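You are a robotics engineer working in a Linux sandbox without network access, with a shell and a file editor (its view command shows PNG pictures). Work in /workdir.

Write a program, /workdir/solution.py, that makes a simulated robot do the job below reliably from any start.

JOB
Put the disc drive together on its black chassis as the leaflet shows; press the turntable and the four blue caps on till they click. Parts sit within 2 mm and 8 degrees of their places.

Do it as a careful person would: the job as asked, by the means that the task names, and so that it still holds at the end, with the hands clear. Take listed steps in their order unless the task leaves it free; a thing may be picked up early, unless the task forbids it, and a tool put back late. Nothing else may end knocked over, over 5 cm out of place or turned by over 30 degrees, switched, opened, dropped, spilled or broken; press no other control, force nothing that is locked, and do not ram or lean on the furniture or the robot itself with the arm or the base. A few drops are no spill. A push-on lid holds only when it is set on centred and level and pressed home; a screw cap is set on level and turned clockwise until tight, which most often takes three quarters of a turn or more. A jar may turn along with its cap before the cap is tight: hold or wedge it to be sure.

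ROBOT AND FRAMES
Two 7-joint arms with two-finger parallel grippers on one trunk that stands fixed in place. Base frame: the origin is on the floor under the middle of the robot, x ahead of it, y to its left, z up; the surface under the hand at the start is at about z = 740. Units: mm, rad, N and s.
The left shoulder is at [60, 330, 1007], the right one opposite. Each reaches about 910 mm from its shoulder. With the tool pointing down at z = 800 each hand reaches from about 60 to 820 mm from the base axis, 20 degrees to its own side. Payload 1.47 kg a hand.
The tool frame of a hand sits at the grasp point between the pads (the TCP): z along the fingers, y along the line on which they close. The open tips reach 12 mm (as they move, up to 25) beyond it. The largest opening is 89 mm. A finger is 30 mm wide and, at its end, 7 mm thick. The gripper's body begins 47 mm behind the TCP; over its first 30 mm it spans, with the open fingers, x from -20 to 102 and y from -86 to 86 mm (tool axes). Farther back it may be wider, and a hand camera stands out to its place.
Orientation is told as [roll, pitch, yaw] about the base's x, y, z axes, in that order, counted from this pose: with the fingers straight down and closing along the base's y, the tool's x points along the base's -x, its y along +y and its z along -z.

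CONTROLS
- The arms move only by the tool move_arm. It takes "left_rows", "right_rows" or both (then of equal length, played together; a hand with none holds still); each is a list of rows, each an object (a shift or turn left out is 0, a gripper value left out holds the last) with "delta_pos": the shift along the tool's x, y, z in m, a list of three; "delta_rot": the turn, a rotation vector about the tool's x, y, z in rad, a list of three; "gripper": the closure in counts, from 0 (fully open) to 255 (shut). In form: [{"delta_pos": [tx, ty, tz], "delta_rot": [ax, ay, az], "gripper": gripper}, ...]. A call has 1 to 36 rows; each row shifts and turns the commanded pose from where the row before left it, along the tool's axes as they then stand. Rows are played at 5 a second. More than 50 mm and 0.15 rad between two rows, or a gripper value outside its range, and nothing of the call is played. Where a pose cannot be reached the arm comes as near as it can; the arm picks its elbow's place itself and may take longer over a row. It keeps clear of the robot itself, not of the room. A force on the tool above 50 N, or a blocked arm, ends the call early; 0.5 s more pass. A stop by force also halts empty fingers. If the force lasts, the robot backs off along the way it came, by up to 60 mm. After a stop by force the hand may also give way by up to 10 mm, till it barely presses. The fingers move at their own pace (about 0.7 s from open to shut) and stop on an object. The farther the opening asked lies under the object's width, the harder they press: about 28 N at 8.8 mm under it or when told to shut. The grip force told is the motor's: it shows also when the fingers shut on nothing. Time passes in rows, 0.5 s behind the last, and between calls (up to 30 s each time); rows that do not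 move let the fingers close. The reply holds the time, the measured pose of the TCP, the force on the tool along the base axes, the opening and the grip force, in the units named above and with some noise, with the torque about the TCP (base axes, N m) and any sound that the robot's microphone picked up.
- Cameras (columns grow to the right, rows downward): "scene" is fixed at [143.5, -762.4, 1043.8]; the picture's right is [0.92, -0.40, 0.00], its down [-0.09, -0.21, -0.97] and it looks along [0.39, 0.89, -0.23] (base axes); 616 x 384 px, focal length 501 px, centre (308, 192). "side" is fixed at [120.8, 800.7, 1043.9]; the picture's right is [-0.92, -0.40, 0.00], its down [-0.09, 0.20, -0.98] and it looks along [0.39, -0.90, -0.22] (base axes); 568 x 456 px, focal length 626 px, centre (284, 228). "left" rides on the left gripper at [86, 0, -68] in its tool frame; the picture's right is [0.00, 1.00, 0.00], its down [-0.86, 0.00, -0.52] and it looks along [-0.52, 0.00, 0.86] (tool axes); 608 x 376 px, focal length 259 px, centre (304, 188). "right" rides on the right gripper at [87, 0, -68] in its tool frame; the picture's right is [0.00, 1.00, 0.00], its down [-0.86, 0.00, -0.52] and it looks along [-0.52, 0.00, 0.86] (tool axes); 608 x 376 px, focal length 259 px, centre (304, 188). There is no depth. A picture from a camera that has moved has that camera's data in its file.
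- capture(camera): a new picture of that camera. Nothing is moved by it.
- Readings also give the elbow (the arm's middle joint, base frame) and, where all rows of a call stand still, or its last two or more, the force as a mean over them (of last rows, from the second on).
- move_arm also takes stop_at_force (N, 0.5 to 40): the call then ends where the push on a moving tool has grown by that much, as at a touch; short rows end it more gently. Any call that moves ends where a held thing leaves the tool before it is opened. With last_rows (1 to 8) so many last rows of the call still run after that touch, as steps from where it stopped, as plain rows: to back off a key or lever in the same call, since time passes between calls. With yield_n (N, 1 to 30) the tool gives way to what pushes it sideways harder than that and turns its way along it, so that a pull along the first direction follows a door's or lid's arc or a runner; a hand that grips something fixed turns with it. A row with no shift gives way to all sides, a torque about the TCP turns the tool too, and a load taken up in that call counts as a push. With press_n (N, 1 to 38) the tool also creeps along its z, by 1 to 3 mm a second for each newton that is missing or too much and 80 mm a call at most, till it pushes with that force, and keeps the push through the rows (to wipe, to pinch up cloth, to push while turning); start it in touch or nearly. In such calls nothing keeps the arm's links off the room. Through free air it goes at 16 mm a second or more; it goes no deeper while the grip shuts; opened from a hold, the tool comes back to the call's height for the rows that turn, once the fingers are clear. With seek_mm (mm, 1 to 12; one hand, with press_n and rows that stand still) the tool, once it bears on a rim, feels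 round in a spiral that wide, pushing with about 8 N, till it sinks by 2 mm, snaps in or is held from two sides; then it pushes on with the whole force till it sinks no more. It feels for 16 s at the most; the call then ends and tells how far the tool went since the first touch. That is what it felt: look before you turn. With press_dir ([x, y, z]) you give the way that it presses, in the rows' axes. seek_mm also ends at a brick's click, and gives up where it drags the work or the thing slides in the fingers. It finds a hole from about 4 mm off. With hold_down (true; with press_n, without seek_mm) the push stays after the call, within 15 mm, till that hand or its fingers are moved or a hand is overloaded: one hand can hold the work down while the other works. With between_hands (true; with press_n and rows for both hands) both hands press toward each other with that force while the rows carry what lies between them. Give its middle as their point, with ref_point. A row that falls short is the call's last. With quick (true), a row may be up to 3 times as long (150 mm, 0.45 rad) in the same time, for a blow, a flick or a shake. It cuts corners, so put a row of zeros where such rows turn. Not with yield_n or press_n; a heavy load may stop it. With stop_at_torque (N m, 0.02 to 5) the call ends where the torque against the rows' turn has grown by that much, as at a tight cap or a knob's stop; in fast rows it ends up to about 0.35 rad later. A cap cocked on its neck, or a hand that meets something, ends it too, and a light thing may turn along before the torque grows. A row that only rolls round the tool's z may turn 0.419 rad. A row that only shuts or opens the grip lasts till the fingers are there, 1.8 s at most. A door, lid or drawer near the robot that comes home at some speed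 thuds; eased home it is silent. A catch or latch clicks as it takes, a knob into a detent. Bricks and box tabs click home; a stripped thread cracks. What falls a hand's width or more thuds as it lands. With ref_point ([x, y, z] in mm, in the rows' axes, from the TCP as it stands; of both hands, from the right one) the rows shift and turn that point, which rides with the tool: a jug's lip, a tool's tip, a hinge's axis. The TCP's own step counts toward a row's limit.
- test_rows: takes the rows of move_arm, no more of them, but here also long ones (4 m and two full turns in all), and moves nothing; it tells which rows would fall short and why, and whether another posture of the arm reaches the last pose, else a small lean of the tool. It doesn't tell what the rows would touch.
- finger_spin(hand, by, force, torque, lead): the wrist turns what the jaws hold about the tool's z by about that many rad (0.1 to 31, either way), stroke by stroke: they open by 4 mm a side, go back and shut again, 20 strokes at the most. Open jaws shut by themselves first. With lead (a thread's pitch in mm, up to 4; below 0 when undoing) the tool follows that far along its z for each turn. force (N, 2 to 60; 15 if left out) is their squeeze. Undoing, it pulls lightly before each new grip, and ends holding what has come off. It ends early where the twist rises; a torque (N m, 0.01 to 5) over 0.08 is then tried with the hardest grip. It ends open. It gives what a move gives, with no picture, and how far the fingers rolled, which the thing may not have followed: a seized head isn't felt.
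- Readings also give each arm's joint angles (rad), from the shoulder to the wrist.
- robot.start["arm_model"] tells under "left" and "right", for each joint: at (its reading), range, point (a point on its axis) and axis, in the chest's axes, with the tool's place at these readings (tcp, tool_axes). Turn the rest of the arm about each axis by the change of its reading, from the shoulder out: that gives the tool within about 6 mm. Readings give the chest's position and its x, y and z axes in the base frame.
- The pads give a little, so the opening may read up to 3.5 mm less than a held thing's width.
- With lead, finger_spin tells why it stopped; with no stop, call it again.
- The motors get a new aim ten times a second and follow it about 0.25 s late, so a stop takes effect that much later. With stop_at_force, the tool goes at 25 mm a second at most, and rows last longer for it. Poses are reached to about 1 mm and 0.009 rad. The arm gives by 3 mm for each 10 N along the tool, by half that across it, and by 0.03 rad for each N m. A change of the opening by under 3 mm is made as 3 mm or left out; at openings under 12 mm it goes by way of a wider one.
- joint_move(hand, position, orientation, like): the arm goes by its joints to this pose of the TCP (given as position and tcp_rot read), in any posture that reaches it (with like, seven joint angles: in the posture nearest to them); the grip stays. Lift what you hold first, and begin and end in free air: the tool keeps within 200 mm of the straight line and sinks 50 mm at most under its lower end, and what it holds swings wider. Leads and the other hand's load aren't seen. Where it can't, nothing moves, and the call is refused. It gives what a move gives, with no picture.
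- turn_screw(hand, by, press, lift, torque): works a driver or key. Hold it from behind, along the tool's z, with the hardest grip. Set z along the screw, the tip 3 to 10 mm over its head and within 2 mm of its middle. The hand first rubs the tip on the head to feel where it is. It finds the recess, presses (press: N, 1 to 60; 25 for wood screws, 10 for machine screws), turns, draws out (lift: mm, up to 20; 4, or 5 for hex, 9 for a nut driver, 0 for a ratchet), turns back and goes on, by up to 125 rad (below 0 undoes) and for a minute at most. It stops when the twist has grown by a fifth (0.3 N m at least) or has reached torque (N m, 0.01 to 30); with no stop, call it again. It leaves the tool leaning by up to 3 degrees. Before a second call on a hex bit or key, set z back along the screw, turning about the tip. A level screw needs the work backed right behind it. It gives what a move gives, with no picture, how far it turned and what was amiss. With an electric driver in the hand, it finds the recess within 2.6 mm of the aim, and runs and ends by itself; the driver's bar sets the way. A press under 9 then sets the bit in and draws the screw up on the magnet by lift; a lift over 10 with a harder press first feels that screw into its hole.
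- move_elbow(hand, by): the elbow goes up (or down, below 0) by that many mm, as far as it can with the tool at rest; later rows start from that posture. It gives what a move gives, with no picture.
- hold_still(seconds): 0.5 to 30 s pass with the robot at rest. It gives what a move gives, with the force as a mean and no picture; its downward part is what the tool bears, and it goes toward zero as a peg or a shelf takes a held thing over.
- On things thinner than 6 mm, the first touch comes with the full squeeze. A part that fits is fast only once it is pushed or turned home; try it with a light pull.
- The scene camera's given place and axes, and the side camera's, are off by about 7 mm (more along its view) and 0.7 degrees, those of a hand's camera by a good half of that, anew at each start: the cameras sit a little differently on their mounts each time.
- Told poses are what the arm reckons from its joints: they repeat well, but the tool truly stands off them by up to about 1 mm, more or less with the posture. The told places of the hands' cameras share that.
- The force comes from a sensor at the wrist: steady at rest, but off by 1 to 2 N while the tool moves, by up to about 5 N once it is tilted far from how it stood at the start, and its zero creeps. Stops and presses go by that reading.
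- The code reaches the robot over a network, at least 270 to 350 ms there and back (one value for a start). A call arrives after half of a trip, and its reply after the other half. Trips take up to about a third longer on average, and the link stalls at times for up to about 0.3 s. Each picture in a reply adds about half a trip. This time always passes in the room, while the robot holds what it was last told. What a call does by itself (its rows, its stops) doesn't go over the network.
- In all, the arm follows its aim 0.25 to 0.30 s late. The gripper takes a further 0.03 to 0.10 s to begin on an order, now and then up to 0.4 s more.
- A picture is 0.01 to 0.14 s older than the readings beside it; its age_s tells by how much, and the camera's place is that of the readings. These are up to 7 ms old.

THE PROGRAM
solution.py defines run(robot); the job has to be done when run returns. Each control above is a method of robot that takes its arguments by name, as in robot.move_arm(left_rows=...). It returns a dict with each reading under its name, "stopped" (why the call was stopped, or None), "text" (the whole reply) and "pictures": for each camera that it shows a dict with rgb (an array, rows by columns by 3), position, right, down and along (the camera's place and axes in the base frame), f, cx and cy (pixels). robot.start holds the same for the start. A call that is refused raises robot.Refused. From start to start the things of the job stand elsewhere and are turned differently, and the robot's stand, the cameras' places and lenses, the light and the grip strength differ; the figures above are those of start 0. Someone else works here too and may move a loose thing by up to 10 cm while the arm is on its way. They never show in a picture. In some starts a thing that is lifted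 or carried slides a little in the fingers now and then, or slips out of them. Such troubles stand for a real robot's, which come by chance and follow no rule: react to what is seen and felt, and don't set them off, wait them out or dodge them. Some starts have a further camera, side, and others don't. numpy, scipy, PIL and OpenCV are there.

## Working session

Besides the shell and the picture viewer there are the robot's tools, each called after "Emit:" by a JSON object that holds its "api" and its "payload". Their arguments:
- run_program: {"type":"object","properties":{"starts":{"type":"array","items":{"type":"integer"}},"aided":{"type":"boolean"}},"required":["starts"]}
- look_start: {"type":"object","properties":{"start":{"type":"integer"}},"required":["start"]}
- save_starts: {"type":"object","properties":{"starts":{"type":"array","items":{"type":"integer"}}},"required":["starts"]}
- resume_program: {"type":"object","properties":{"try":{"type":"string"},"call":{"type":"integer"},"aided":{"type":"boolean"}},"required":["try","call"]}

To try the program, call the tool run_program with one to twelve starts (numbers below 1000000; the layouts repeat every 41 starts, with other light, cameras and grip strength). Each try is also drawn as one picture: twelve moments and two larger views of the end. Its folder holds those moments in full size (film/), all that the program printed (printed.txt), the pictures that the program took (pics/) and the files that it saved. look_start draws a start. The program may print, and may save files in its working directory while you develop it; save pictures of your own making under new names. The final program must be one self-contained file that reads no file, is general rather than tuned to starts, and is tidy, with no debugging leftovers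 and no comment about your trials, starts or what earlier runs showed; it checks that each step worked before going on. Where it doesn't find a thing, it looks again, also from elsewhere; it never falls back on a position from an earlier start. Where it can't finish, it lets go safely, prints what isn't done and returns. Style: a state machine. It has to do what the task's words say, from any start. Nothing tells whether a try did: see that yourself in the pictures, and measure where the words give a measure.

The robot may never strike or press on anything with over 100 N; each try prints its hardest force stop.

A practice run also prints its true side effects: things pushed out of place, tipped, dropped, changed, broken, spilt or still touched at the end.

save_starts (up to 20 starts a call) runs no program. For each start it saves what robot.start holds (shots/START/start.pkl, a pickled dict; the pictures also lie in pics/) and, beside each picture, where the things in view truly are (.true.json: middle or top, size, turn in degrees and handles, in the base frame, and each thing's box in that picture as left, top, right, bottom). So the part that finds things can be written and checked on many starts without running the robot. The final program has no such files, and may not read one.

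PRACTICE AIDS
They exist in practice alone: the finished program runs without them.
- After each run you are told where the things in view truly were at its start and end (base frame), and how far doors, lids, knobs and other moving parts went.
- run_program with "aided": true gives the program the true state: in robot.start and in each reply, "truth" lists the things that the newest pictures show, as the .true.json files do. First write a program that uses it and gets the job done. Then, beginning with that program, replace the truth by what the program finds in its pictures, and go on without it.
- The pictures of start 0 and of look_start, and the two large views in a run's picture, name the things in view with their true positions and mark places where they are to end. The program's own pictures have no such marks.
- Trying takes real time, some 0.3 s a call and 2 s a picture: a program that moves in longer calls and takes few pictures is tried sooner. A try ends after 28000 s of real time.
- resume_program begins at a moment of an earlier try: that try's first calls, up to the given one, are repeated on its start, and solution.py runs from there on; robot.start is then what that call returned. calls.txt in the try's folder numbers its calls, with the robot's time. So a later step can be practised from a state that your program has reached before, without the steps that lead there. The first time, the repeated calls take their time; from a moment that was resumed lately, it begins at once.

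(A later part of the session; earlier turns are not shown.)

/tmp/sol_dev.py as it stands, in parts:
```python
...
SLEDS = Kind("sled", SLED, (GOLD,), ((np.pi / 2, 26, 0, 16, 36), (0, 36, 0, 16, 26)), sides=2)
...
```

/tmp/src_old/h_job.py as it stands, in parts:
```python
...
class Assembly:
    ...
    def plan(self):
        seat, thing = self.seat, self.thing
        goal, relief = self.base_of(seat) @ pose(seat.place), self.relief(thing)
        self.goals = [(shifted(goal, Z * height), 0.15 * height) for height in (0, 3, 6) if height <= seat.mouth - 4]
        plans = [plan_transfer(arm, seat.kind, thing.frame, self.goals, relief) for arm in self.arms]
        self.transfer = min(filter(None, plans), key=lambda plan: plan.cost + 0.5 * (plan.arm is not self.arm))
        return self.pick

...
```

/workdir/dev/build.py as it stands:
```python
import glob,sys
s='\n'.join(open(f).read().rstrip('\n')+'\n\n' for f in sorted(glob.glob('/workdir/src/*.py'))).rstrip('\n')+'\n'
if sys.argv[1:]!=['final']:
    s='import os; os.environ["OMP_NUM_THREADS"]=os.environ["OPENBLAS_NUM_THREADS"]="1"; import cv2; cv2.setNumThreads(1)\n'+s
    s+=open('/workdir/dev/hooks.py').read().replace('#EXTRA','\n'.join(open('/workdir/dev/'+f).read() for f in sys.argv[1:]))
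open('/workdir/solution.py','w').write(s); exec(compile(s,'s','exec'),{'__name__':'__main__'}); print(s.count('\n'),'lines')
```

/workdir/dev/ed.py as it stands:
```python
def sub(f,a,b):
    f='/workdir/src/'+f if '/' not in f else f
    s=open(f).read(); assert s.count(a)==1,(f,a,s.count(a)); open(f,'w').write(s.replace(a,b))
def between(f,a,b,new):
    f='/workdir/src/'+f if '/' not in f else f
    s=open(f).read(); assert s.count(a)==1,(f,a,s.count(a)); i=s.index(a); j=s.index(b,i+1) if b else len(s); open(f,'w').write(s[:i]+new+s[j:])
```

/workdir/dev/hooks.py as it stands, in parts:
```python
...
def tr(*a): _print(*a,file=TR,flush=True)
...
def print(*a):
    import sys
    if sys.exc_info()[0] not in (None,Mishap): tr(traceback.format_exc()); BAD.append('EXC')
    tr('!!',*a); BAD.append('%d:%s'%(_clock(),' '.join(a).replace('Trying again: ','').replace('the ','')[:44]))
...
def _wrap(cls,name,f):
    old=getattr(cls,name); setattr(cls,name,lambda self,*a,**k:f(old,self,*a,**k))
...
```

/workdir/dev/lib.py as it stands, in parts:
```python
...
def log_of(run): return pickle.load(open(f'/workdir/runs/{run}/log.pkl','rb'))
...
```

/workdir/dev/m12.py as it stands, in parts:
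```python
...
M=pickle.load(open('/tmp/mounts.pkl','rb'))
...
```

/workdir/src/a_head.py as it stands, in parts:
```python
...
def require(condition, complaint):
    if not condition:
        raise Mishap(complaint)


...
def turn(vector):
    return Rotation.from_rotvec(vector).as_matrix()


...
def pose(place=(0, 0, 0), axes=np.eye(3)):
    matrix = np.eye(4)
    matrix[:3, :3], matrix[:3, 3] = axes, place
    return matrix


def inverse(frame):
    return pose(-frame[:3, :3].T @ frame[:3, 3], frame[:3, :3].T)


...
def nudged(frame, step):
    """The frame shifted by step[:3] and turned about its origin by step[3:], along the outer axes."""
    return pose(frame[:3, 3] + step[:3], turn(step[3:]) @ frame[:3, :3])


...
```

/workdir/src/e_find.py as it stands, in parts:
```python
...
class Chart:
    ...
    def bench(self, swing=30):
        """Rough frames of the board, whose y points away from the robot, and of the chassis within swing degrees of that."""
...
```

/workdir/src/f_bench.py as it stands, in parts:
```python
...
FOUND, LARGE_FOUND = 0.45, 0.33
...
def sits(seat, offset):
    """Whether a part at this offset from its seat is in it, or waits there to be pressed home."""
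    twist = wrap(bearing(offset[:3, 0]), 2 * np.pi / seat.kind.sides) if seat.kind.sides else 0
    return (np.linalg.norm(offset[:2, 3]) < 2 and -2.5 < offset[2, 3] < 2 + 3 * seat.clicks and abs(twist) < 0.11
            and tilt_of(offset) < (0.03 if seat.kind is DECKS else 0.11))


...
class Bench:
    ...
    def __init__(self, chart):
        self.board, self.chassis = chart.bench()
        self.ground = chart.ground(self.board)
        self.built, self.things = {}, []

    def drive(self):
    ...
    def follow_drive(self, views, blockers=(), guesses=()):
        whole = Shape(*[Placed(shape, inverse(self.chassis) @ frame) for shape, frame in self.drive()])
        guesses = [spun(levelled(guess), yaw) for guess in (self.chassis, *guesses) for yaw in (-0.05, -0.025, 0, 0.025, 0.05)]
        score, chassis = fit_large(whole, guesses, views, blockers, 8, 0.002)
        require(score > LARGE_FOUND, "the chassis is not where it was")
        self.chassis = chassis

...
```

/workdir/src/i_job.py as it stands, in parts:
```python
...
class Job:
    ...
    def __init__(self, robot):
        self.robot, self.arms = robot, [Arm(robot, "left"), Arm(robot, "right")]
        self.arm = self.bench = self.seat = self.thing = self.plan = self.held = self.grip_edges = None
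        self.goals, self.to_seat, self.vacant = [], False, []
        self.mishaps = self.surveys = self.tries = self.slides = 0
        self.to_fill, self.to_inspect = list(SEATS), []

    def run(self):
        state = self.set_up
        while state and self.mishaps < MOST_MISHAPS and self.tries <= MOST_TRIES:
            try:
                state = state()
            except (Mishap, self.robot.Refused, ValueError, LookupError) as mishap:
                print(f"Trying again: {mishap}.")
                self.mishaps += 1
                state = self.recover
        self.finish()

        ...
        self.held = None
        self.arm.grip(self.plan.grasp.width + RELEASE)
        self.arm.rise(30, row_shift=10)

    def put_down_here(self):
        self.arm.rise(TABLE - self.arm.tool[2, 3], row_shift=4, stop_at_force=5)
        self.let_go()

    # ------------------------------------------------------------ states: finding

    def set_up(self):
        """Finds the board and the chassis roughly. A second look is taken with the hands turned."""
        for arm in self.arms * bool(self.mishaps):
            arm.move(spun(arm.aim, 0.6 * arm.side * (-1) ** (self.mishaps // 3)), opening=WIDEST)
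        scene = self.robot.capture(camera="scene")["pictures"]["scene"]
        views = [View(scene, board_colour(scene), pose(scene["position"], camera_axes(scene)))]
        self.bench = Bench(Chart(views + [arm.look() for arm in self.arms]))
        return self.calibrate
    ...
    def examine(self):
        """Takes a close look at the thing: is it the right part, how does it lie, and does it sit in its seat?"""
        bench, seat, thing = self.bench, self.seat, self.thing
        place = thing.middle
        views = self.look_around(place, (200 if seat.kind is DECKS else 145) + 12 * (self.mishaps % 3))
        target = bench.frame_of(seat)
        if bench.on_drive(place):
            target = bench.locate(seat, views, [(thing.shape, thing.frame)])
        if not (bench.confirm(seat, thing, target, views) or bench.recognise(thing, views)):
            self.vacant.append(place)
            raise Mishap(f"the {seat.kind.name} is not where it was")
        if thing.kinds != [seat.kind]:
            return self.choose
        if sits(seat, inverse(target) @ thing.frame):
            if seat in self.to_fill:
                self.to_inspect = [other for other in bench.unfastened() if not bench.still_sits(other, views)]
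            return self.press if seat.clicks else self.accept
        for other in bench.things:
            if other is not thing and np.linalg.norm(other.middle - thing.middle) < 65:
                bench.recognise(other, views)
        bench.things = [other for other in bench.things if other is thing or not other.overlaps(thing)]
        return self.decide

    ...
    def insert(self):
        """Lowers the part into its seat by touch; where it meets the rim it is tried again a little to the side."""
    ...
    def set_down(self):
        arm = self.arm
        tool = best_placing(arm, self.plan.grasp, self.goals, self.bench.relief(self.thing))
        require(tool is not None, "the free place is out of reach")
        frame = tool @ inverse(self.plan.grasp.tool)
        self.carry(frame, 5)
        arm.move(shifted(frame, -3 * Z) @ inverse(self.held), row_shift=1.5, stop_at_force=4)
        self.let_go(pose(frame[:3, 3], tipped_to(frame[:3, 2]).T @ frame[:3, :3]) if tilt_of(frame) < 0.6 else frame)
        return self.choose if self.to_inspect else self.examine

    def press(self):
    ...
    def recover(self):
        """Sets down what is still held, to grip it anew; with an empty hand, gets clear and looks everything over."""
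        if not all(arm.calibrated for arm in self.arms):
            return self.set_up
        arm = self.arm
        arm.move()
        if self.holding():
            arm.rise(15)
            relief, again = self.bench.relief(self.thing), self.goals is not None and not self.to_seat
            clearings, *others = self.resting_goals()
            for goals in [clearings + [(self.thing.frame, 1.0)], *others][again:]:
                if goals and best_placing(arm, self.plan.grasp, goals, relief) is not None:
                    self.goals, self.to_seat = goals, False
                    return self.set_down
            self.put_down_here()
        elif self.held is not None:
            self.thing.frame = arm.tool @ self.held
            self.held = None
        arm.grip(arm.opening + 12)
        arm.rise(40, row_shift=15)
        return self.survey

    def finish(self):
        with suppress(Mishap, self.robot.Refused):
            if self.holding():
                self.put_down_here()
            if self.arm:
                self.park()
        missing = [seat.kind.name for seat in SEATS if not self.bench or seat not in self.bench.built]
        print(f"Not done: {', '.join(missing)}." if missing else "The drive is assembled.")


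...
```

View /tmp/a.png

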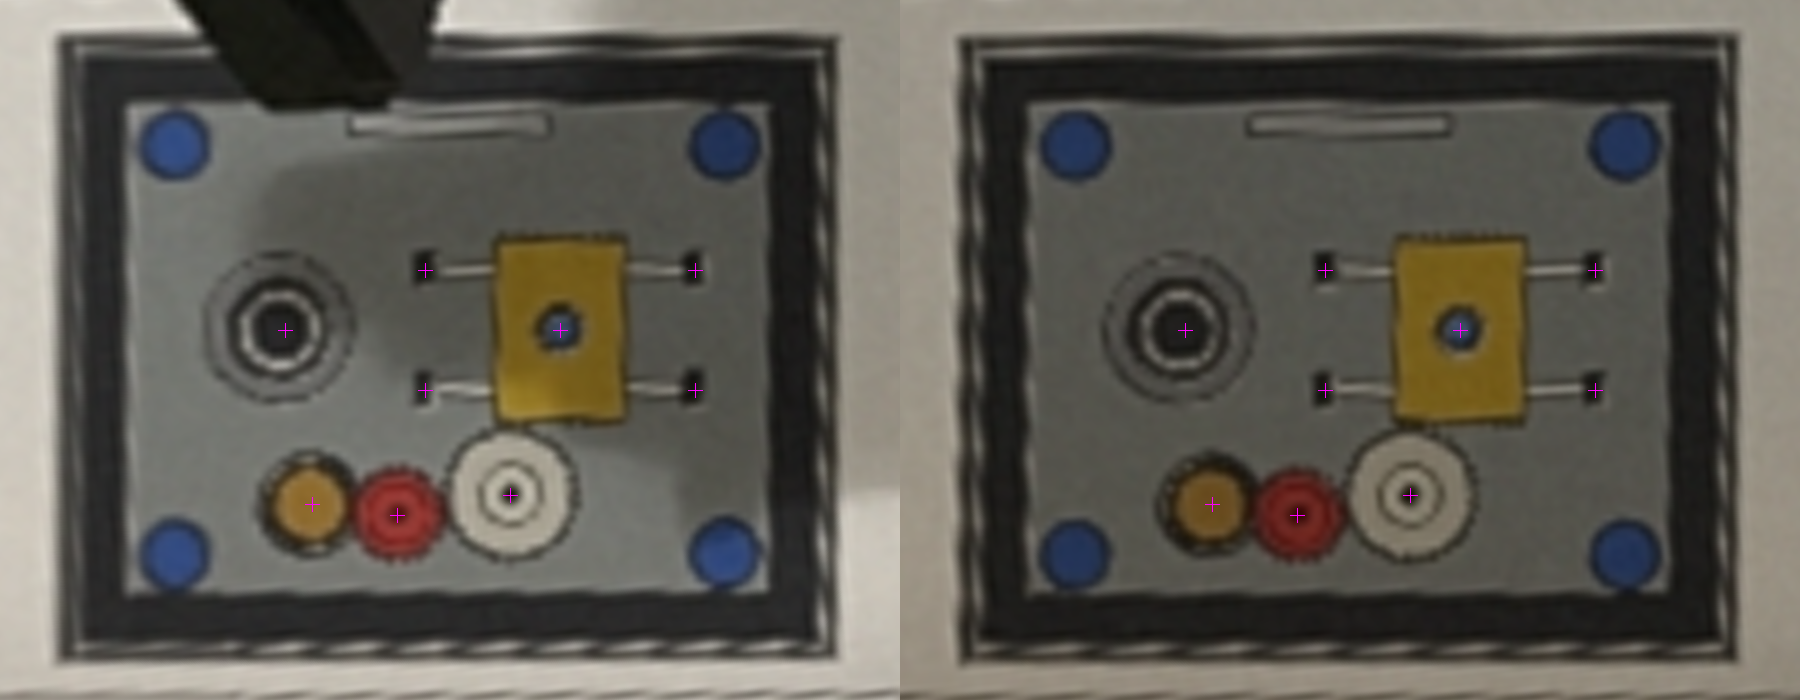

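```bash
cd /workdir/dev; for r in ../runs/01[457]_*; do echo -n "${r:8} "; grep "confirmed sled" $r/trace.txt | sed 's/.*confirmed sled \(\[[^]]*\]\).*/\1/' | tr -s ' ' | tr '\n' ' '; echo; done > /tmp/sl.txt; cat > c10.py <<'E'
from lib import *
import os
meas=dict(l.rstrip('\n').split(' ',1) for l in open('/tmp/sl.txt'))
for r in sorted(glob.glob('/workdir/runs/01[457]_*')):
    n=os.path.basename(r); L=log_of(n); O={}
    for e in L[-25:]:
        T={t['name']:t for t in e['truth'] or []}
        if 'steel deck' in T and 'laser sled' in T and 'large gear' in T:
            d,s=T['steel deck'],T['laser sled']; R=turn(Z*np.radians(d['yaw']))
            O[tuple(d['centre']+s['centre'])]=((np.array(s['centre'])-d['centre'])@R)[:2]
    print(n[4:],np.mean(list(O.values()),0),len(O),meas[n])
E
python c10.py
```

```text
start167 [21.61  3.71] 3 [-0.5 0.5 0.2] [-0.7 0.4 0.3] [-0.5 -0.3 0.3] 
start170 [20.67  4.61] 4 [-1.4 0.4 0.3] [-1.5 0.4 0.4] 
start172 [20.93  4.12] 4 [-0.8 0.2 0.2] [-1. 0.3 0.3] 
start176 [22.  4.] 2 [0. 0.2 0.5] [ 0.1 -0. 0.3] 
start179 [21.   4.5] 2 [-0.5 0.5 0.5] [-0.6 0.4 0.3] 
start182 [21.25  4.25] 4 [-0.6 0.6 0.2] [-0.6 0.4 0. ] 
start183 [22.  4.] 2 [-0.1 0.4 0.4] [-0.2 0.4 0.7] [-0.5 0.5 0.3] 
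start194 [21.95  4.26] 3 [-0.8 0. -0.1] [-0.2 0.4 0.1] 
start198 [22.64  4.13] 3 [0.8 0.4 0.3] [1. 0.5 0.3] [0.9 0.5 0.4] 
start199 [21.    4.67] 3 [-0.9 0.5 0.2] [-0.9 0.4 0.3] [-1. 0.3 0.4] [-1. 0.5 0.3] 
start200 [22.07  3.62] 3 [0. 0.3 0.4] [-0. -0.2 0.2] 
start204 [21.5  4.5] 4 [-0.4 0.4 0.3] [-0.3 0.5 0.3] 
start210 [21.5  4. ] 2 [-0.8 0.5 0.3] [-0.7 0.5 0.2] 
start212 [22.67  4.33] 3 [0.6 0.5 0.4] [0.6 0.3 0.2] [-0.1 0.2 -0.5] 
start218 [21.33  4.67] 3 [-0.7 0.5 0.3] [-0.9 0.4 0.4] [-1. 0.5 0.2] 
start219 [20.64  4.45] 3 [-1.3 0.3 0.1] [-1.4 0.5 0.3] 
start221 [23.    4.33] 3 [1. 0.5 0.4] [0.9 0.6 0.3] 
start222 [21.    4.33] 3 [-0.8 0.5 0.2] [-0.8 0.5 0.2] 
start227 [21.33  4.33] 3 [-0.7 0.4 0.3] [-0.7 0.5 0.3] 
start228 [22.13  4.94] 1 [-0.3 0.5 0.2] 
start229 [21.33  4.67] 3 [-0.5 0.4 0.3] [-0.3 0.5 0.2] 
start230 [22.  4.] 3 [0. 0.3 0.3] [0. 0.3 0.3] 
start232 [21.25  4.5 ] 4 [-0.9 0.6 0.2] [-0.9 0.4 0.3] 
start244 [22.33  4.  ] 3 [0.2 0.2 0.4] [0.2 0.3 0.5] 
start228 [21.    4.33] 3 [-0.9 0.4 0.2] [-1.1 0.4 0.3] 
start233 [21.2  4.4] 5 [-0.6 0.5 0.5] [-0.7 0.5 0.4] 
start234 [21.31  4.46] 3 [-0.3 0.2 0.2] [-0.5 0.3 0.3] 
start236 [22.  4.] 2 [0.3 0.5 0.4] [0.3 0.5 0.3] 
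start237 [21.33  4.67] 3 [-0.5 0.6 0.3] [-0.7 0.3 0.4] [-0.6 0.6 0.4] 
start246 [21.36  4.54] 3 [-0.4 0.5 0.2] [-0.6 0.4 0. ] 
start247 [20.4   3.64] 3 [-1.2 0.3 0.6] [-1.7 -0.4 0.2] 
start248 [21.75  4.5 ] 4 [-0.2 0.5 0.2] [-0.2 0.3 0.6] 
start250 [21.95  4.26] 3 [0. 0.3 0.3] [-0. 0.3 0.4] 
start252 [21.44  3.87] 2 [-0.3 0.2 0.2] [-0.3 0.2 0.4] 
start254 [21.75  4.75] 4 [-0.2 0.3 0.2] [-0.3 0.4 0.4] 
start255 [20.93  4.37] 3 [-0.6 0.3 0.5] [-0.6 0.3 0.3] 
```

```bash
cd /workdir/runs; python - <<'E'
import glob,re
for f in sorted(glob.glob('017_*/trace.txt')):
    t=open(f).read()
    for m in re.finditer(r'(  plan[^\n]*\n)(?:(?!  plan).*\n)*?insert\[damper\] (t\d+ #\d+)\n((?:    .*\n)+)',t):
        d=re.findall(r'down left (\[.*?\])',m.group(3))
        if len(d)>2: print(f[:12],m.group(2),m.group(1).strip(),[re.sub(' +',' ',x) for x in d])
E
for r in 017_start252 017_start255 017_start248; do grep -B6 -A12 "Trying again" $r/trace.txt | cut -c1-140 | head -24; done
```

```text
017_start234 t394 #70 plan left SEAT cost 1.4 w15 lean -0 world lean 0 at [-10.   0.  28.] ['[-0.2 -0.5 23.9]', '[-0.2 0.2 23.1]', '[ 0.4 -0.3 25.5]', '[ 0.3 0. 25.5]', '[-0.4 -0.6 23. ]', '[0. 0.1 2.6]']
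017_start236 t180 #34 plan left SEAT cost 1.1 w15 lean -0 world lean 0 at [12.  0. 28.] ['[ 0.5 -0. 23.2]', '[ 0.5 0.5 23.2]', '[ 0. -0.4 23. ]', '[-0.2 0.6 24.5]', '[0.2 0.2 2.4]']
017_start246 t194 #34 plan left SEAT cost 1.4 w15 lean -0 world lean 0 at [10.  0. 28.] ['[ 0.5 -0.1 23.4]', '[ 0.6 0.4 23.6]', '[-0.4 -0.2 23.5]', '[ 0.9 -0.3 25.6]', '[-0.3 -0.1 2.9]']
017_start254 t240 #44 plan left SEAT cost 1.2 w15 lean -0 world lean 0 at [-12.   0.  28.] ['[-0.5 0.2 23.4]', '[ 0.4 -0.1 23.5]', '[-0.6 0.3 24.4]', '[ 0.1 -0.2 25.3]', '[ 0. -0.4 25.3]', '[-0.3 0.5 3. ]']
  plan right SEAT cost 0.4 w14 lean -0 world lean 0 at [ 0.   0.  28.4]
pick[cap] t990 #161
    pre 0.67 [-0.3 -0.7 -0. ]
    load cap 0.1
insert[cap] t1002 #163
    mv r t1005  at [ 590.8 -151.7  813.3] miss [-0.1 -0.8  0.1] F [ 0.1 -0.5 -0.2] w 6.1 stopped in row 7 (right hand): the held thing left 
!! Trying again: stopped in row 7 (right hand): the held thing left the tool; the commanded pose is now the measured one.
recover[cap] t1005 #163
survey[cap] t1010 #163
    elbow r [-0.4  0.   0.7  2.2  0.4  0.8 -1.5] -> [-0.4  0.   0.7  2.2  0.4  0.8 -1.5] tool [-0.3  0.1 -0.3]
    elbow l [ 0.6 -0.5 -0.8  2.3 -0.4  1.3 -1.3] -> [ 0.2 -0.4 -0.5  2.3 -0.2  1.2 -1.4] tool [-0.5 -0.1  0. ]
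  stock 1 + 14 chassis [634.1 -95.6 748.6]
  cpu 13
examine[cap] t1062 #175
    elbow r [-0.4  0.4  0.6  2.1 -0.3  0.7 -1.3] -> [-0.2  0.4  0.4  2.1 -0.2  0.7 -1.5] tool [ 0.3 -0.5  1.2]
  rec cap True [ 627.3 -200.1  754.4] tilt 0 e0.63 p0.75 TRUE cap d[-0.3  0.1 -0.4] tilt 0
  plan right SEAT cost 0.4 w14 lean -0 world lean 0 at [ 0.   0.  28.4]
pick[cap] t1090 #178
    pre 0.63 [ 0.1 -0.5 -0. ]
pick[deck] t338 #62
    pre 0.93 [-0.1  0.2 -0.3]
    load deck 1.5
insert[deck] t359 #64
    elbow l [ 0.3  1.  -0.6  1.1  0.7  1.3  1.7] -> [ 0.1  0.9 -0.2  1.1  0.3  1.2  1.9] tool [-0.3  0.7  0.5]
    like 0.51
!! Trying again: the deck slid in the fingers.
recover[deck] t364 #65
set_down[deck] t367 #65
    down left [0.4 0.5 3.4] stop
examine[deck] t381 #65
  rec deck True [511.1 310.3 758.4] tilt 0 e0.63 p0.92 TRUE deck d[-0.1  0.7 -0.4] tilt 0
  plan left SEAT cost 0.2 w4 lean -0 world lean 0 at [  0.  -45.   30.7]
pick[deck] t391 #68
    pre 0.91 [-0.2  0.4 -0.2]
    load deck 1.4
insert[deck] t405 #70
    like 0.60
    down left [0.4 0.2 3.2] stop
  plan right SEAT cost 0.4 w16 lean -0 world lean 0 at [ 0.  0. 33.]
pick[feed motor] t492 #83
    pre 0.62 [-0.6 -0.3  0. ]
    load feed motor 0.6
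insert[feed motor] t514 #85
    like 0.28
!! Trying again: the feed motor slid in the fingers.
recover[feed motor] t518 #86
set_down[feed motor] t521 #86
    down left [0.3 0.3 6. ] stop
examine[feed motor] t531 #86
  rec feed motor True [370.1 -97.9 757.3] tilt 0 e0.48 p0.29 TRUE feed motor d[ 0.9 -0.1 -0.3] tilt 0
   nb turntable True [425.5 -62.9 753.8] tilt 0 e0.55 p0.79 TRUE turntable d[ 0.5 -0.1  0.2] tilt 0
   nb small gear True [341.9 -45.4 754.6] tilt 0 e0.42 p0.61 TRUE small gear d[ 0.1  0.4 -0.6] tilt 0
  plan right SEAT cost 0.4 w16 lean -0 world lean -0 at [ 0.  0. 33.]
pick[feed motor] t540 #89
    pre 0.71 [ 0.8 -0.7 -0. ]
    load feed motor 0.4
insert[feed motor] t555 #91
--
  plan right SEAT cost 1.0 w36 lean 10 world lean 10 at [ 1.4  0.  32.2]
pick[sled] t626 #103
    pre 0.86 [-0.3  1.6  0. ]
    load sled 0.0
```

```bash
cd /workdir; cut -c1-210 dev/fake.py
```

```text
"""Crude stand-in robot for smoke tests of the logic: python fake.py layout [trouble-rate] [seed]"""
import sys,os,json,glob,pickle
os.environ['OMP_NUM_THREADS']=os.environ['OPENBLAS_NUM_THREADS']='1'
s=int(sys.argv[1]); RATE=float(sys.argv[2]) if len(sys.argv)>2 else 0; SEED=int(sys.argv[3]) if len(sys.argv)>3 else 0
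os.makedirs(f'/tmp/fake{s}',exist_ok=True); os.chdir(f'/tmp/fake{s}')
exec(compile(open('/workdir/solution.py').read(),'/workdir/solution.py','exec'))
lib=open('/workdir/dev/lib.py').read(); exec(lib[lib.index('import json'):lib.index('def raw_proj')]); exec(lib[lib.index('BOARDS='):lib.index('def log_of')])
rng=np.random.default_rng(SEED)
COL={GREEN:(89,128,96),WOOD:(190,165,122),ORANGE:(220,130,55),GOLD:(200,172,72),BLUE:(60,88,140),RED:(170,62,52),LIGHT:(165,165,165),DARK:(50,50,50)}
class Fake:
    class Refused(Exception): pass
    def __init__(f):
        f.start=pickle.load(open(f'/workdir/shots/{s}/start.pkl','rb')); b=BOARDS[s]; f.clock=0
        f.board=pose((*b,748),turn(-Z*np.pi/2)); f.chassis=shifted(f.board,(40,0,0)); f.leaf=f.board@pose((0,215,-8),turn(X*LEAFLET_SLOPE))
        f.parts=[dict(k=NAMES[t['name']],name=t['name'],F=true_frame(t,b),seat=None,click=False) for t in truth_of(s) if t['name'] in NAMES]
        for k,n in [(DAMPERS,4),(CAPS,4)]+[(k,1) for k in NAMES.values()]:
            while sum(p['k'] is k for p in f.parts)<n: f.parts.append(dict(k=k,name=[a for a in NAMES if NAMES[a] is k][0],F=f.board@pose((rng.uniform(-330,-200),rng.uniform(-140,0),0)),seat=None,click=False))
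        f.H={h:dict(T=pose(f.start[h+'_position'],tool_axes(0)),w=88.8,held=None,F=np.zeros(3),q=f.start[h+'_joint angles']) for h in('left','right')}
        for H in f.H.values(): H['C']=H['T']
        f.arms={h:Arm(f,h) for h in f.H}; f.ground=Relief(np.full(MAP_SIZE,740.),[(BOARD,f.board)])
    def seatF(f,seat): return (f.chassis if seat.base is CHASSIS else next((p['F'] for p in f.parts if p['k'].shape is seat.base),np.eye(4)))@pose(seat.place)
    def render(f,cam,fo,w,h):
        eye=cam[:3,3]; u=lattice(np.arange(h),np.arange(w))[:,::-1]; rays=(np.c_[(u-[w/2-.5,h/2-.5])/fo,np.ones(len(u))]@cam[:3,:3].T).reshape(h,w,3)
        D=np.where(rays[...,2]<0,(740-eye[2])/np.minimum(rays[...,2],-1e-6),1e9); P=eye+rays*D[...,None]; im=np.where(((P[...,0]>200)&(P[...,0]<1150))[...,None],COL[WOOD],(70,70,72)).astype('f4')
        S=[(BOARD,f.board,GREEN),(LEAFLET,f.leaf,LIGHT),(CHASSIS,f.chassis,DARK)]+[(p['k'].shape,p['F'],LIGHT) for p in f.parts]
        for H in f.H.values():
            t=tip_reach(H['w']); S.append((Shape(*[Box(30,7.3,t-45,t,at=(0,a*(H['w']/2+4.1))) for a in(-1,1)]),H['T'],DARK))
        for sh,F,c in S:
            I=inverse(F)
            for so in sh.solids:
                L=apply(inverse(cam)@F,lattice(*zip(so.low,so.high)))
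                if L[:,2].max()<0: continue
                px=L[:,:2]/L[:,2:]*fo+[w/2,h/2]; (x0,y0),(x1,y1)=np.clip([px.min(0)-2,px.max(0)+2],0,[w,h]).astype(int) if L[:,2].min()>0 else ((0,0),(w,h))
                if x1<=x0 or y1<=y0: continue
                r=rays[y0:y1,x0:x1].reshape(-1,3)@I[:3,:3].T; e=apply(I,eye); d=so.entry(e,e+r); hit=(d<D[y0:y1,x0:x1].ravel())&(d>0)
                p=e+r[hit]*d[hit,None]; g=np.minimum(p-so.low,so.high-p)
                n=np.eye(3)[g.argmin(1)]*-np.sign(r[hit]) if isinstance(so,Box) else np.where(g[:,2:]<.13,Z*-np.sign(r[hit]),unit((p-so.at)*[1,1,0]))
                col=COL[(DARK if sh is CHASSIS and isinstance(so,Box) else so.paint[0]) if so.paint else (LIGHT if sh is CHASSIS else DARK if sh is BOARD and so is not sh.solids[0] else c)]
                yy,xx=np.unravel_index(np.flatnonzero(hit),(y1-y0,x1-x0)); D[yy+y0,xx+x0]=d[hit]
                shade=.72+.28*(n@F[:3,:3].T@[.35,.25,1])
                if sh is not BOARD: shade=shade*(1+.12*np.sin(so.high[2]*2))
                im[yy+y0,xx+x0]=np.array(col)*shade[:,None]
            for m in sh.pieces:
                if isinstance(m,Marks):
                    L=apply(inverse(cam)@F,np.vstack([m.lines[0]+a*m.lines[1] for a in(-.4,0,.4)])); px=np.rint(L[:,:2]/np.maximum(L[:,2:],1)*fo+[w/2-.5,h/2-.5]).astype(int); ok=(px>=0).all(1)&(px<[w,h]).all(1)
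        return np.uint8(np.clip(cv2.GaussianBlur(im,(0,0),.6)+rng.normal(0,2,im.shape),0,255))
    def capture(f,camera):
        p=dict(f.start['pictures'][camera]); f.clock+=.5
        cam=f.H[camera]['T']@MOUNT if camera in f.H else pose(p['position'],camera_axes(p))
        p.update(rgb=f.render(cam,p['f'],*p['rgb'].shape[1::-1]),position=cam[:3,3],right=cam[:3,0],down=cam[:3,1],along=cam[:3,2])
        return dict(pictures={camera:p},truth=[dict(name=q['name'],centre=apply(q['F'],q['k'].shape.middle).round(1),tilt=round(np.degrees(tilt_of(q['F'])))) for q in f.parts])
    def reply(f,stopped=None,text=''):
        r=dict(stopped=stopped,text=text,clock=f.clock)
        for h,H in f.H.items():
            a=f.arms[h]; q=np.r_[0,0,0,2,0,1,a.roll_at(H['T'])]
            r.update({h+'_position':H['T'][:3,3],h+'_tcp_rot':Rotation.from_matrix(H['T'][:3,:3]@tool_axes(0).T).as_euler('xyz'),h+'_grip_width':H['w'],h+'_wrist_force':H['F'],h+'_joint angles':q})
        return r
    def test_rows(f,**k): return {'every row is in reach':1,'text':''}
    def move_elbow(f,hand,by): return f.reply()
    def floor(f,p):
        """how far the part may still sink"""
        for seat in SEATS:
            o=inverse(f.seatF(seat))@p['F']
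            if seat.kind is p['k'] and np.linalg.norm(o[:2,3])<5 and tilt_of(o)<.3 and not any(q['seat'] is seat for q in f.parts):
                return (o[2,3]-2*seat.clicks,seat) if np.linalg.norm(o[:2,3])<1 or o[2,3]<seat.mouth-1.5 else (o[2,3]-seat.mouth,None)
        R=f.ground if not f.over(p) else Relief(f.ground.heights,[(CHASSIS,f.chassis)]+[(q['k'].shape,q['F']) for q in f.parts if q['seat']])
        P=apply(p['F'],p['k'].shape.hull); return (P[:,2]-R.heights[R.cells(P)]).min(),None
    def over(f,p): return np.linalg.norm((p['F']-f.chassis)[:2,3])<110
    def settle(f,p):
        d,seat=f.floor(p); F=p['F']; m=apply(F,p['k'].shape.middle)
        if seat: p['F']=shifted(spun(f.seatF(seat),bearing((inverse(f.seatF(seat))@F)[:3,0])),Z*2*seat.clicks); p['seat']=seat; return
        t=tilt_of(F); R=tipped_to(F[:3,2]).T@F[:3,:3] if t<.7 else tipped_to(unit(F[:3,2]*[1,1,0]))@tipped_to(F[:3,2]).T@F[:3,:3]
        p['F']=pose(m-R@p['k'].shape.middle+Z*40,R); p['F']=shifted(p['F'],-Z*f.floor(p)[0])
    def move_arm(f,stop_at_force=None,**k):
        (h,rows),=k.items(); H=f.H[h[:-5]]; text=''; assert 1<=len(rows)<=36
        for r in rows:
            assert np.linalg.norm(r['delta_pos'])<=.05 and np.linalg.norm(r['delta_rot'])<=.15,r
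            f.clock+=.2; old=H['T']; H['C']=H['C']@pose(np.multiply(r['delta_pos'],1e3),turn(r['delta_rot'])); H['T']=H['C']; H['F']=np.zeros(3); p=H['held']
            if p:
                p['F']=H['T']@H['rel']
                if stop_at_force and (d:=f.floor(p)[0])<0:
                    H['C']=H['T']=shifted(H['T'],-Z*d); p['F']=H['T']@H['rel']; return f.reply('the force on the tool changed')
                if np.linalg.norm((H['T']-old)[:2,3])>20 and rng.random()<RATE:
                    if rng.random()<.5: tr('**slip'); H['rel']=pose((0,0,25))@pose((0,0,3),turn(Y*.22))@pose((0,0,-25))@H['rel']
                    else: tr('**drop'); H['held']=None; p['F']=nudged(p['F'],np.r_[0,0,0,rng.normal(0,.6*(p['k'] is not DECKS),3)]); f.settle(p); H['C']=H['T']; return f.reply('the held thing left the tool')
            elif H['w']<1:
                tip=apply(H['T'],lattice((-13,0,13),[0],[tip_reach(0)]))
                for q in f.parts:
                    top=apply(q['F'],Z*q['k'].shape.high[2]); d=(top[2]-tip[np.linalg.norm((tip-top)[:,:2],axis=1)<8,2]).max(initial=0)
                    if q['seat'] and q['seat'].clicks and d>0:
                        H['T']=shifted(H['T'],Z*d); H['F']=Z*1.8*d
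                        if d>14 and not q['click']: q['click']=True; q['F']=shifted(q['F'],-2*Z); text='heard: snap'
            if 'gripper' in r:
                w=88.8-.349*r['gripper']
                if p and w>H['w']+1: H['held']=None; f.settle(p)
                elif p: continue
                elif w<H['w']-3:
                    for q in f.parts:
                        m=apply(inverse(H['T'])@q['F'],(*q['k'].handle,q['k'].shape.middle[2])); W=[x[1] for x in q['k'].holds if abs(x[1]-w-9)<1.2 or w<1 and x[1]<9]
                        if W and abs(m[0])<20 and abs(m[1])<4 and 5<m[2]<40:
                            H['held']=q; q['seat']=None; H['rel']=pose((0,-m[1],0))@inverse(H['T'])@q['F']; w=W[0]-.4; break
                H['w']=max(w,0)
        if RATE and STATE['name']=='pick' and H['held'] is None and H['T'][2,3]>790 and rng.random()<RATE:
            m=STATE['job'].thing.middle; q=min(f.parts,key=lambda q:np.linalg.norm(q['F'][:3,3]-m)); G=shifted(q['F'],np.r_[rng.uniform(-60,60,2),0])
            if q['k'] is not DECKS and not f.over(dict(F=G)) and G[0,3]>340 and all(np.linalg.norm((G-o['F'])[:2,3])>(100 if o['k'] is DECKS else 35) for o in f.parts): tr('**moved'); q['F']=G; f.settle(q)
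        f.clock+=.8; return f.reply(None,text)
F=Fake(); F.start['pictures']={h:F.capture(h)['pictures'][h] for h in('left','right','scene')}
import cProfile,pstats
if os.environ.get("PROF"): cProfile.run("run(F)","prof"); pstats.Stats("prof").sort_stats("cumtime").print_stats(45)
else: run(F)
_print(s,'clock',round(F.clock),'undone',[p['k'].name for p in F.parts if not p['seat'] or p['seat'].clicks and not p['click']])
```

```bash
cd /workdir; cat > /tmp/e.py <<'E'
import sys; sys.path.insert(0,'/workdir/dev')
from ed import *
sub('f_bench.py','''        self.built, self.things = {}, []
''','''        self.built, self.things, self.drive_in_place = {}, [], True
''')
sub('f_bench.py','''        require(score > LARGE_FOUND, "the chassis is not where it was")
''','''        self.drive_in_place = score > LARGE_FOUND
        require(self.drive_in_place, "the chassis is not where it was")
''')
sub('i_job.py','''        return self.choose if self.to_inspect else self.examine
''','''        if not self.bench.drive_in_place:
            return self.survey
        return self.choose if self.to_inspect else self.examine
''')
sub('i_job.py','''            for goals in [clearings + [(self.thing.frame, 1.0)], *others][again:]:''','''            back = (self.thing.frame, 1.0 if self.bench.drive_in_place else -1.0)
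            for goals in [clearings + [back], *others][again:]:''')
sub('i_job.py','''        if sits(seat, inverse(target) @ thing.frame):
''','''        if self.well_placed(inverse(target) @ thing.frame):
''')
sub('i_job.py','''    # ------------------------------------------------------------ states: finding
''','''    def well_placed(self, offset):
        """Whether the part sits. Nothing guides the sled along its rails, so it is first held to a closer limit there."""
        free_to_slide = self.seat.kind is SLEDS and self.seat in self.to_fill
        return sits(self.seat, offset) and not (free_to_slide and abs(offset[0, 3]) > 0.7 + 0.25 * self.tries)

    # ------------------------------------------------------------ states: finding
''')
sub('i_job.py','''            except (Mishap, self.robot.Refused, ValueError, LookupError) as mishap:''','''            except self.troubles as mishap:''')
sub('i_job.py','''        with suppress(Mishap, self.robot.Refused):''','''        with suppress(*self.troubles):''')
sub('i_job.py','''        self.arm = self.bench =''','''        self.troubles = (Mishap, robot.Refused, ValueError, LookupError, cv2.error)
        self.arm = self.bench =''')
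sub('/workdir/dev/fake.py','''        f.clock+=.8; return''','''        if STATE['name']=='insert' and CH and f.clock>CH[0]:
            CH.pop(0); M=nudged(f.chassis,np.r_[rng.uniform(-40,40),rng.uniform(-25,25),0,0,0,rng.uniform(-.3,.3)])@inverse(f.chassis); f.chassis=M@f.chassis; tr('**chassis moved')
            for q in f.parts:
                if q['seat']: q['F']=M@q['F']
        f.clock+=.8; return''')
sub('/workdir/dev/fake.py','''Z*2*seat.clicks); p['seat']=seat; return''','''Z*2*seat.clicks)@pose((SL.pop(0) if SL and p['k'] is SLEDS else 0,0,0)); p['seat']=seat; return''')
sub('/workdir/dev/fake.py','''rng=np.random''','''CH=[float(x) for x in os.environ.get('CH','').split()]; SL=[float(x) for x in os.environ.get('SL','').split()]
rng=np.random''')
E
python /tmp/e.py; python dev/build.py; (CH="150 700" SL="1.5" timeout 560 python dev/fake.py 19 0 1 | tail -3) & (CH="330" SL="-1.6 1.6" timeout 560 python dev/fake.py 5 0.01 2 | tail -3); wait; grep -A9 "chassis moved" /tmp/fake19/trace.txt | cut -c1-120;  grep "sled" /tmp/fake5/trace.txt | cut -c1-120
```

```text
1793 lines
358:chassis is not where it was.|803:cap slid in fingers.|1027:The drive is assembled. real 179 cpu 178
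5 clock 1027 undone []
152:chassis is not where it was.|725:chassis is not where it was.|1125:The drive is assembled. real 215 cpu 214
19 clock 1125 undone []
**chassis moved
    like 0.98
    large 0.13  [-3.9  5.9 -0. ]
!! Trying again: the chassis is not where it was.
recover[damper] t152 #36
set_down[damper] t155 #36
    down left [0.  0.  2.9] stop
survey[damper] t164 #36
    large 0.64  [-15.7  21.2   1. ]
  stock 14 + 1 chassis [565.6 -79.  749. ]
--
**chassis moved
    like 0.88
    large 0.15  [ 8.3  8.  -0.4]
!! Trying again: the chassis is not where it was.
recover[cap] t725 #161
set_down[cap] t729 #161
    down left [0.  0.  3.4] stop
survey[cap] t737 #161
    large 0.59  [15.2  8.5  1.5]
  stock 4 + 11 chassis [580.5 -70.8 749.5]
examine[sled] t457 #106
  rec sled True [396.    7.9 756.6] tilt 0 e0.66 p0.85 TRUE sled d[ 0.   0.1 -0.4] tilt 0
pick[sled] t465 #109
    load sled 0.0
insert[sled] t476 #111
examine[sled] t488 #112
  confirmed sled [ 1.5 -0.1 -0.1] e0.69 p0.86 TRUE sled d[ 0.1 -0.  -1.5] tilt 0
pick[sled] t495 #115
    load sled 0.0
insert[sled] t507 #117
examine[sled] t518 #118
  confirmed sled [-1.5 -0.1  0. ] e0.68 p0.95 TRUE sled d[-0.   0.1 -1.5] tilt 0
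pick[sled] t525 #121
    load sled 0.0
insert[sled] t535 #123
examine[sled] t545 #124
  confirmed sled [ 0.1 -0.1  0. ] e0.68 p0.94 TRUE sled d[ 0.   0.1 -1.5] tilt 0
examine[sled] t999 #215
  confirmed sled [-0.  -0.1 -0. ] e0.69 p0.91 TRUE sled d[ 0.2  0.  -1.5] tilt 0
inspect[sled] t1007 #218
```

```bash
cd /workdir; cat > dev/x_sled.py <<'E'
def _wp(old,job,o):
    if job.seat.kind is SLEDS and not STATE.get('resled') and old(job,o): STATE['resled']=1; return False
    return old(job,o)
_wrap(Job,'well_placed',_wp)
E
python dev/build.py x_sled.py
```

```text
1797 lines
```

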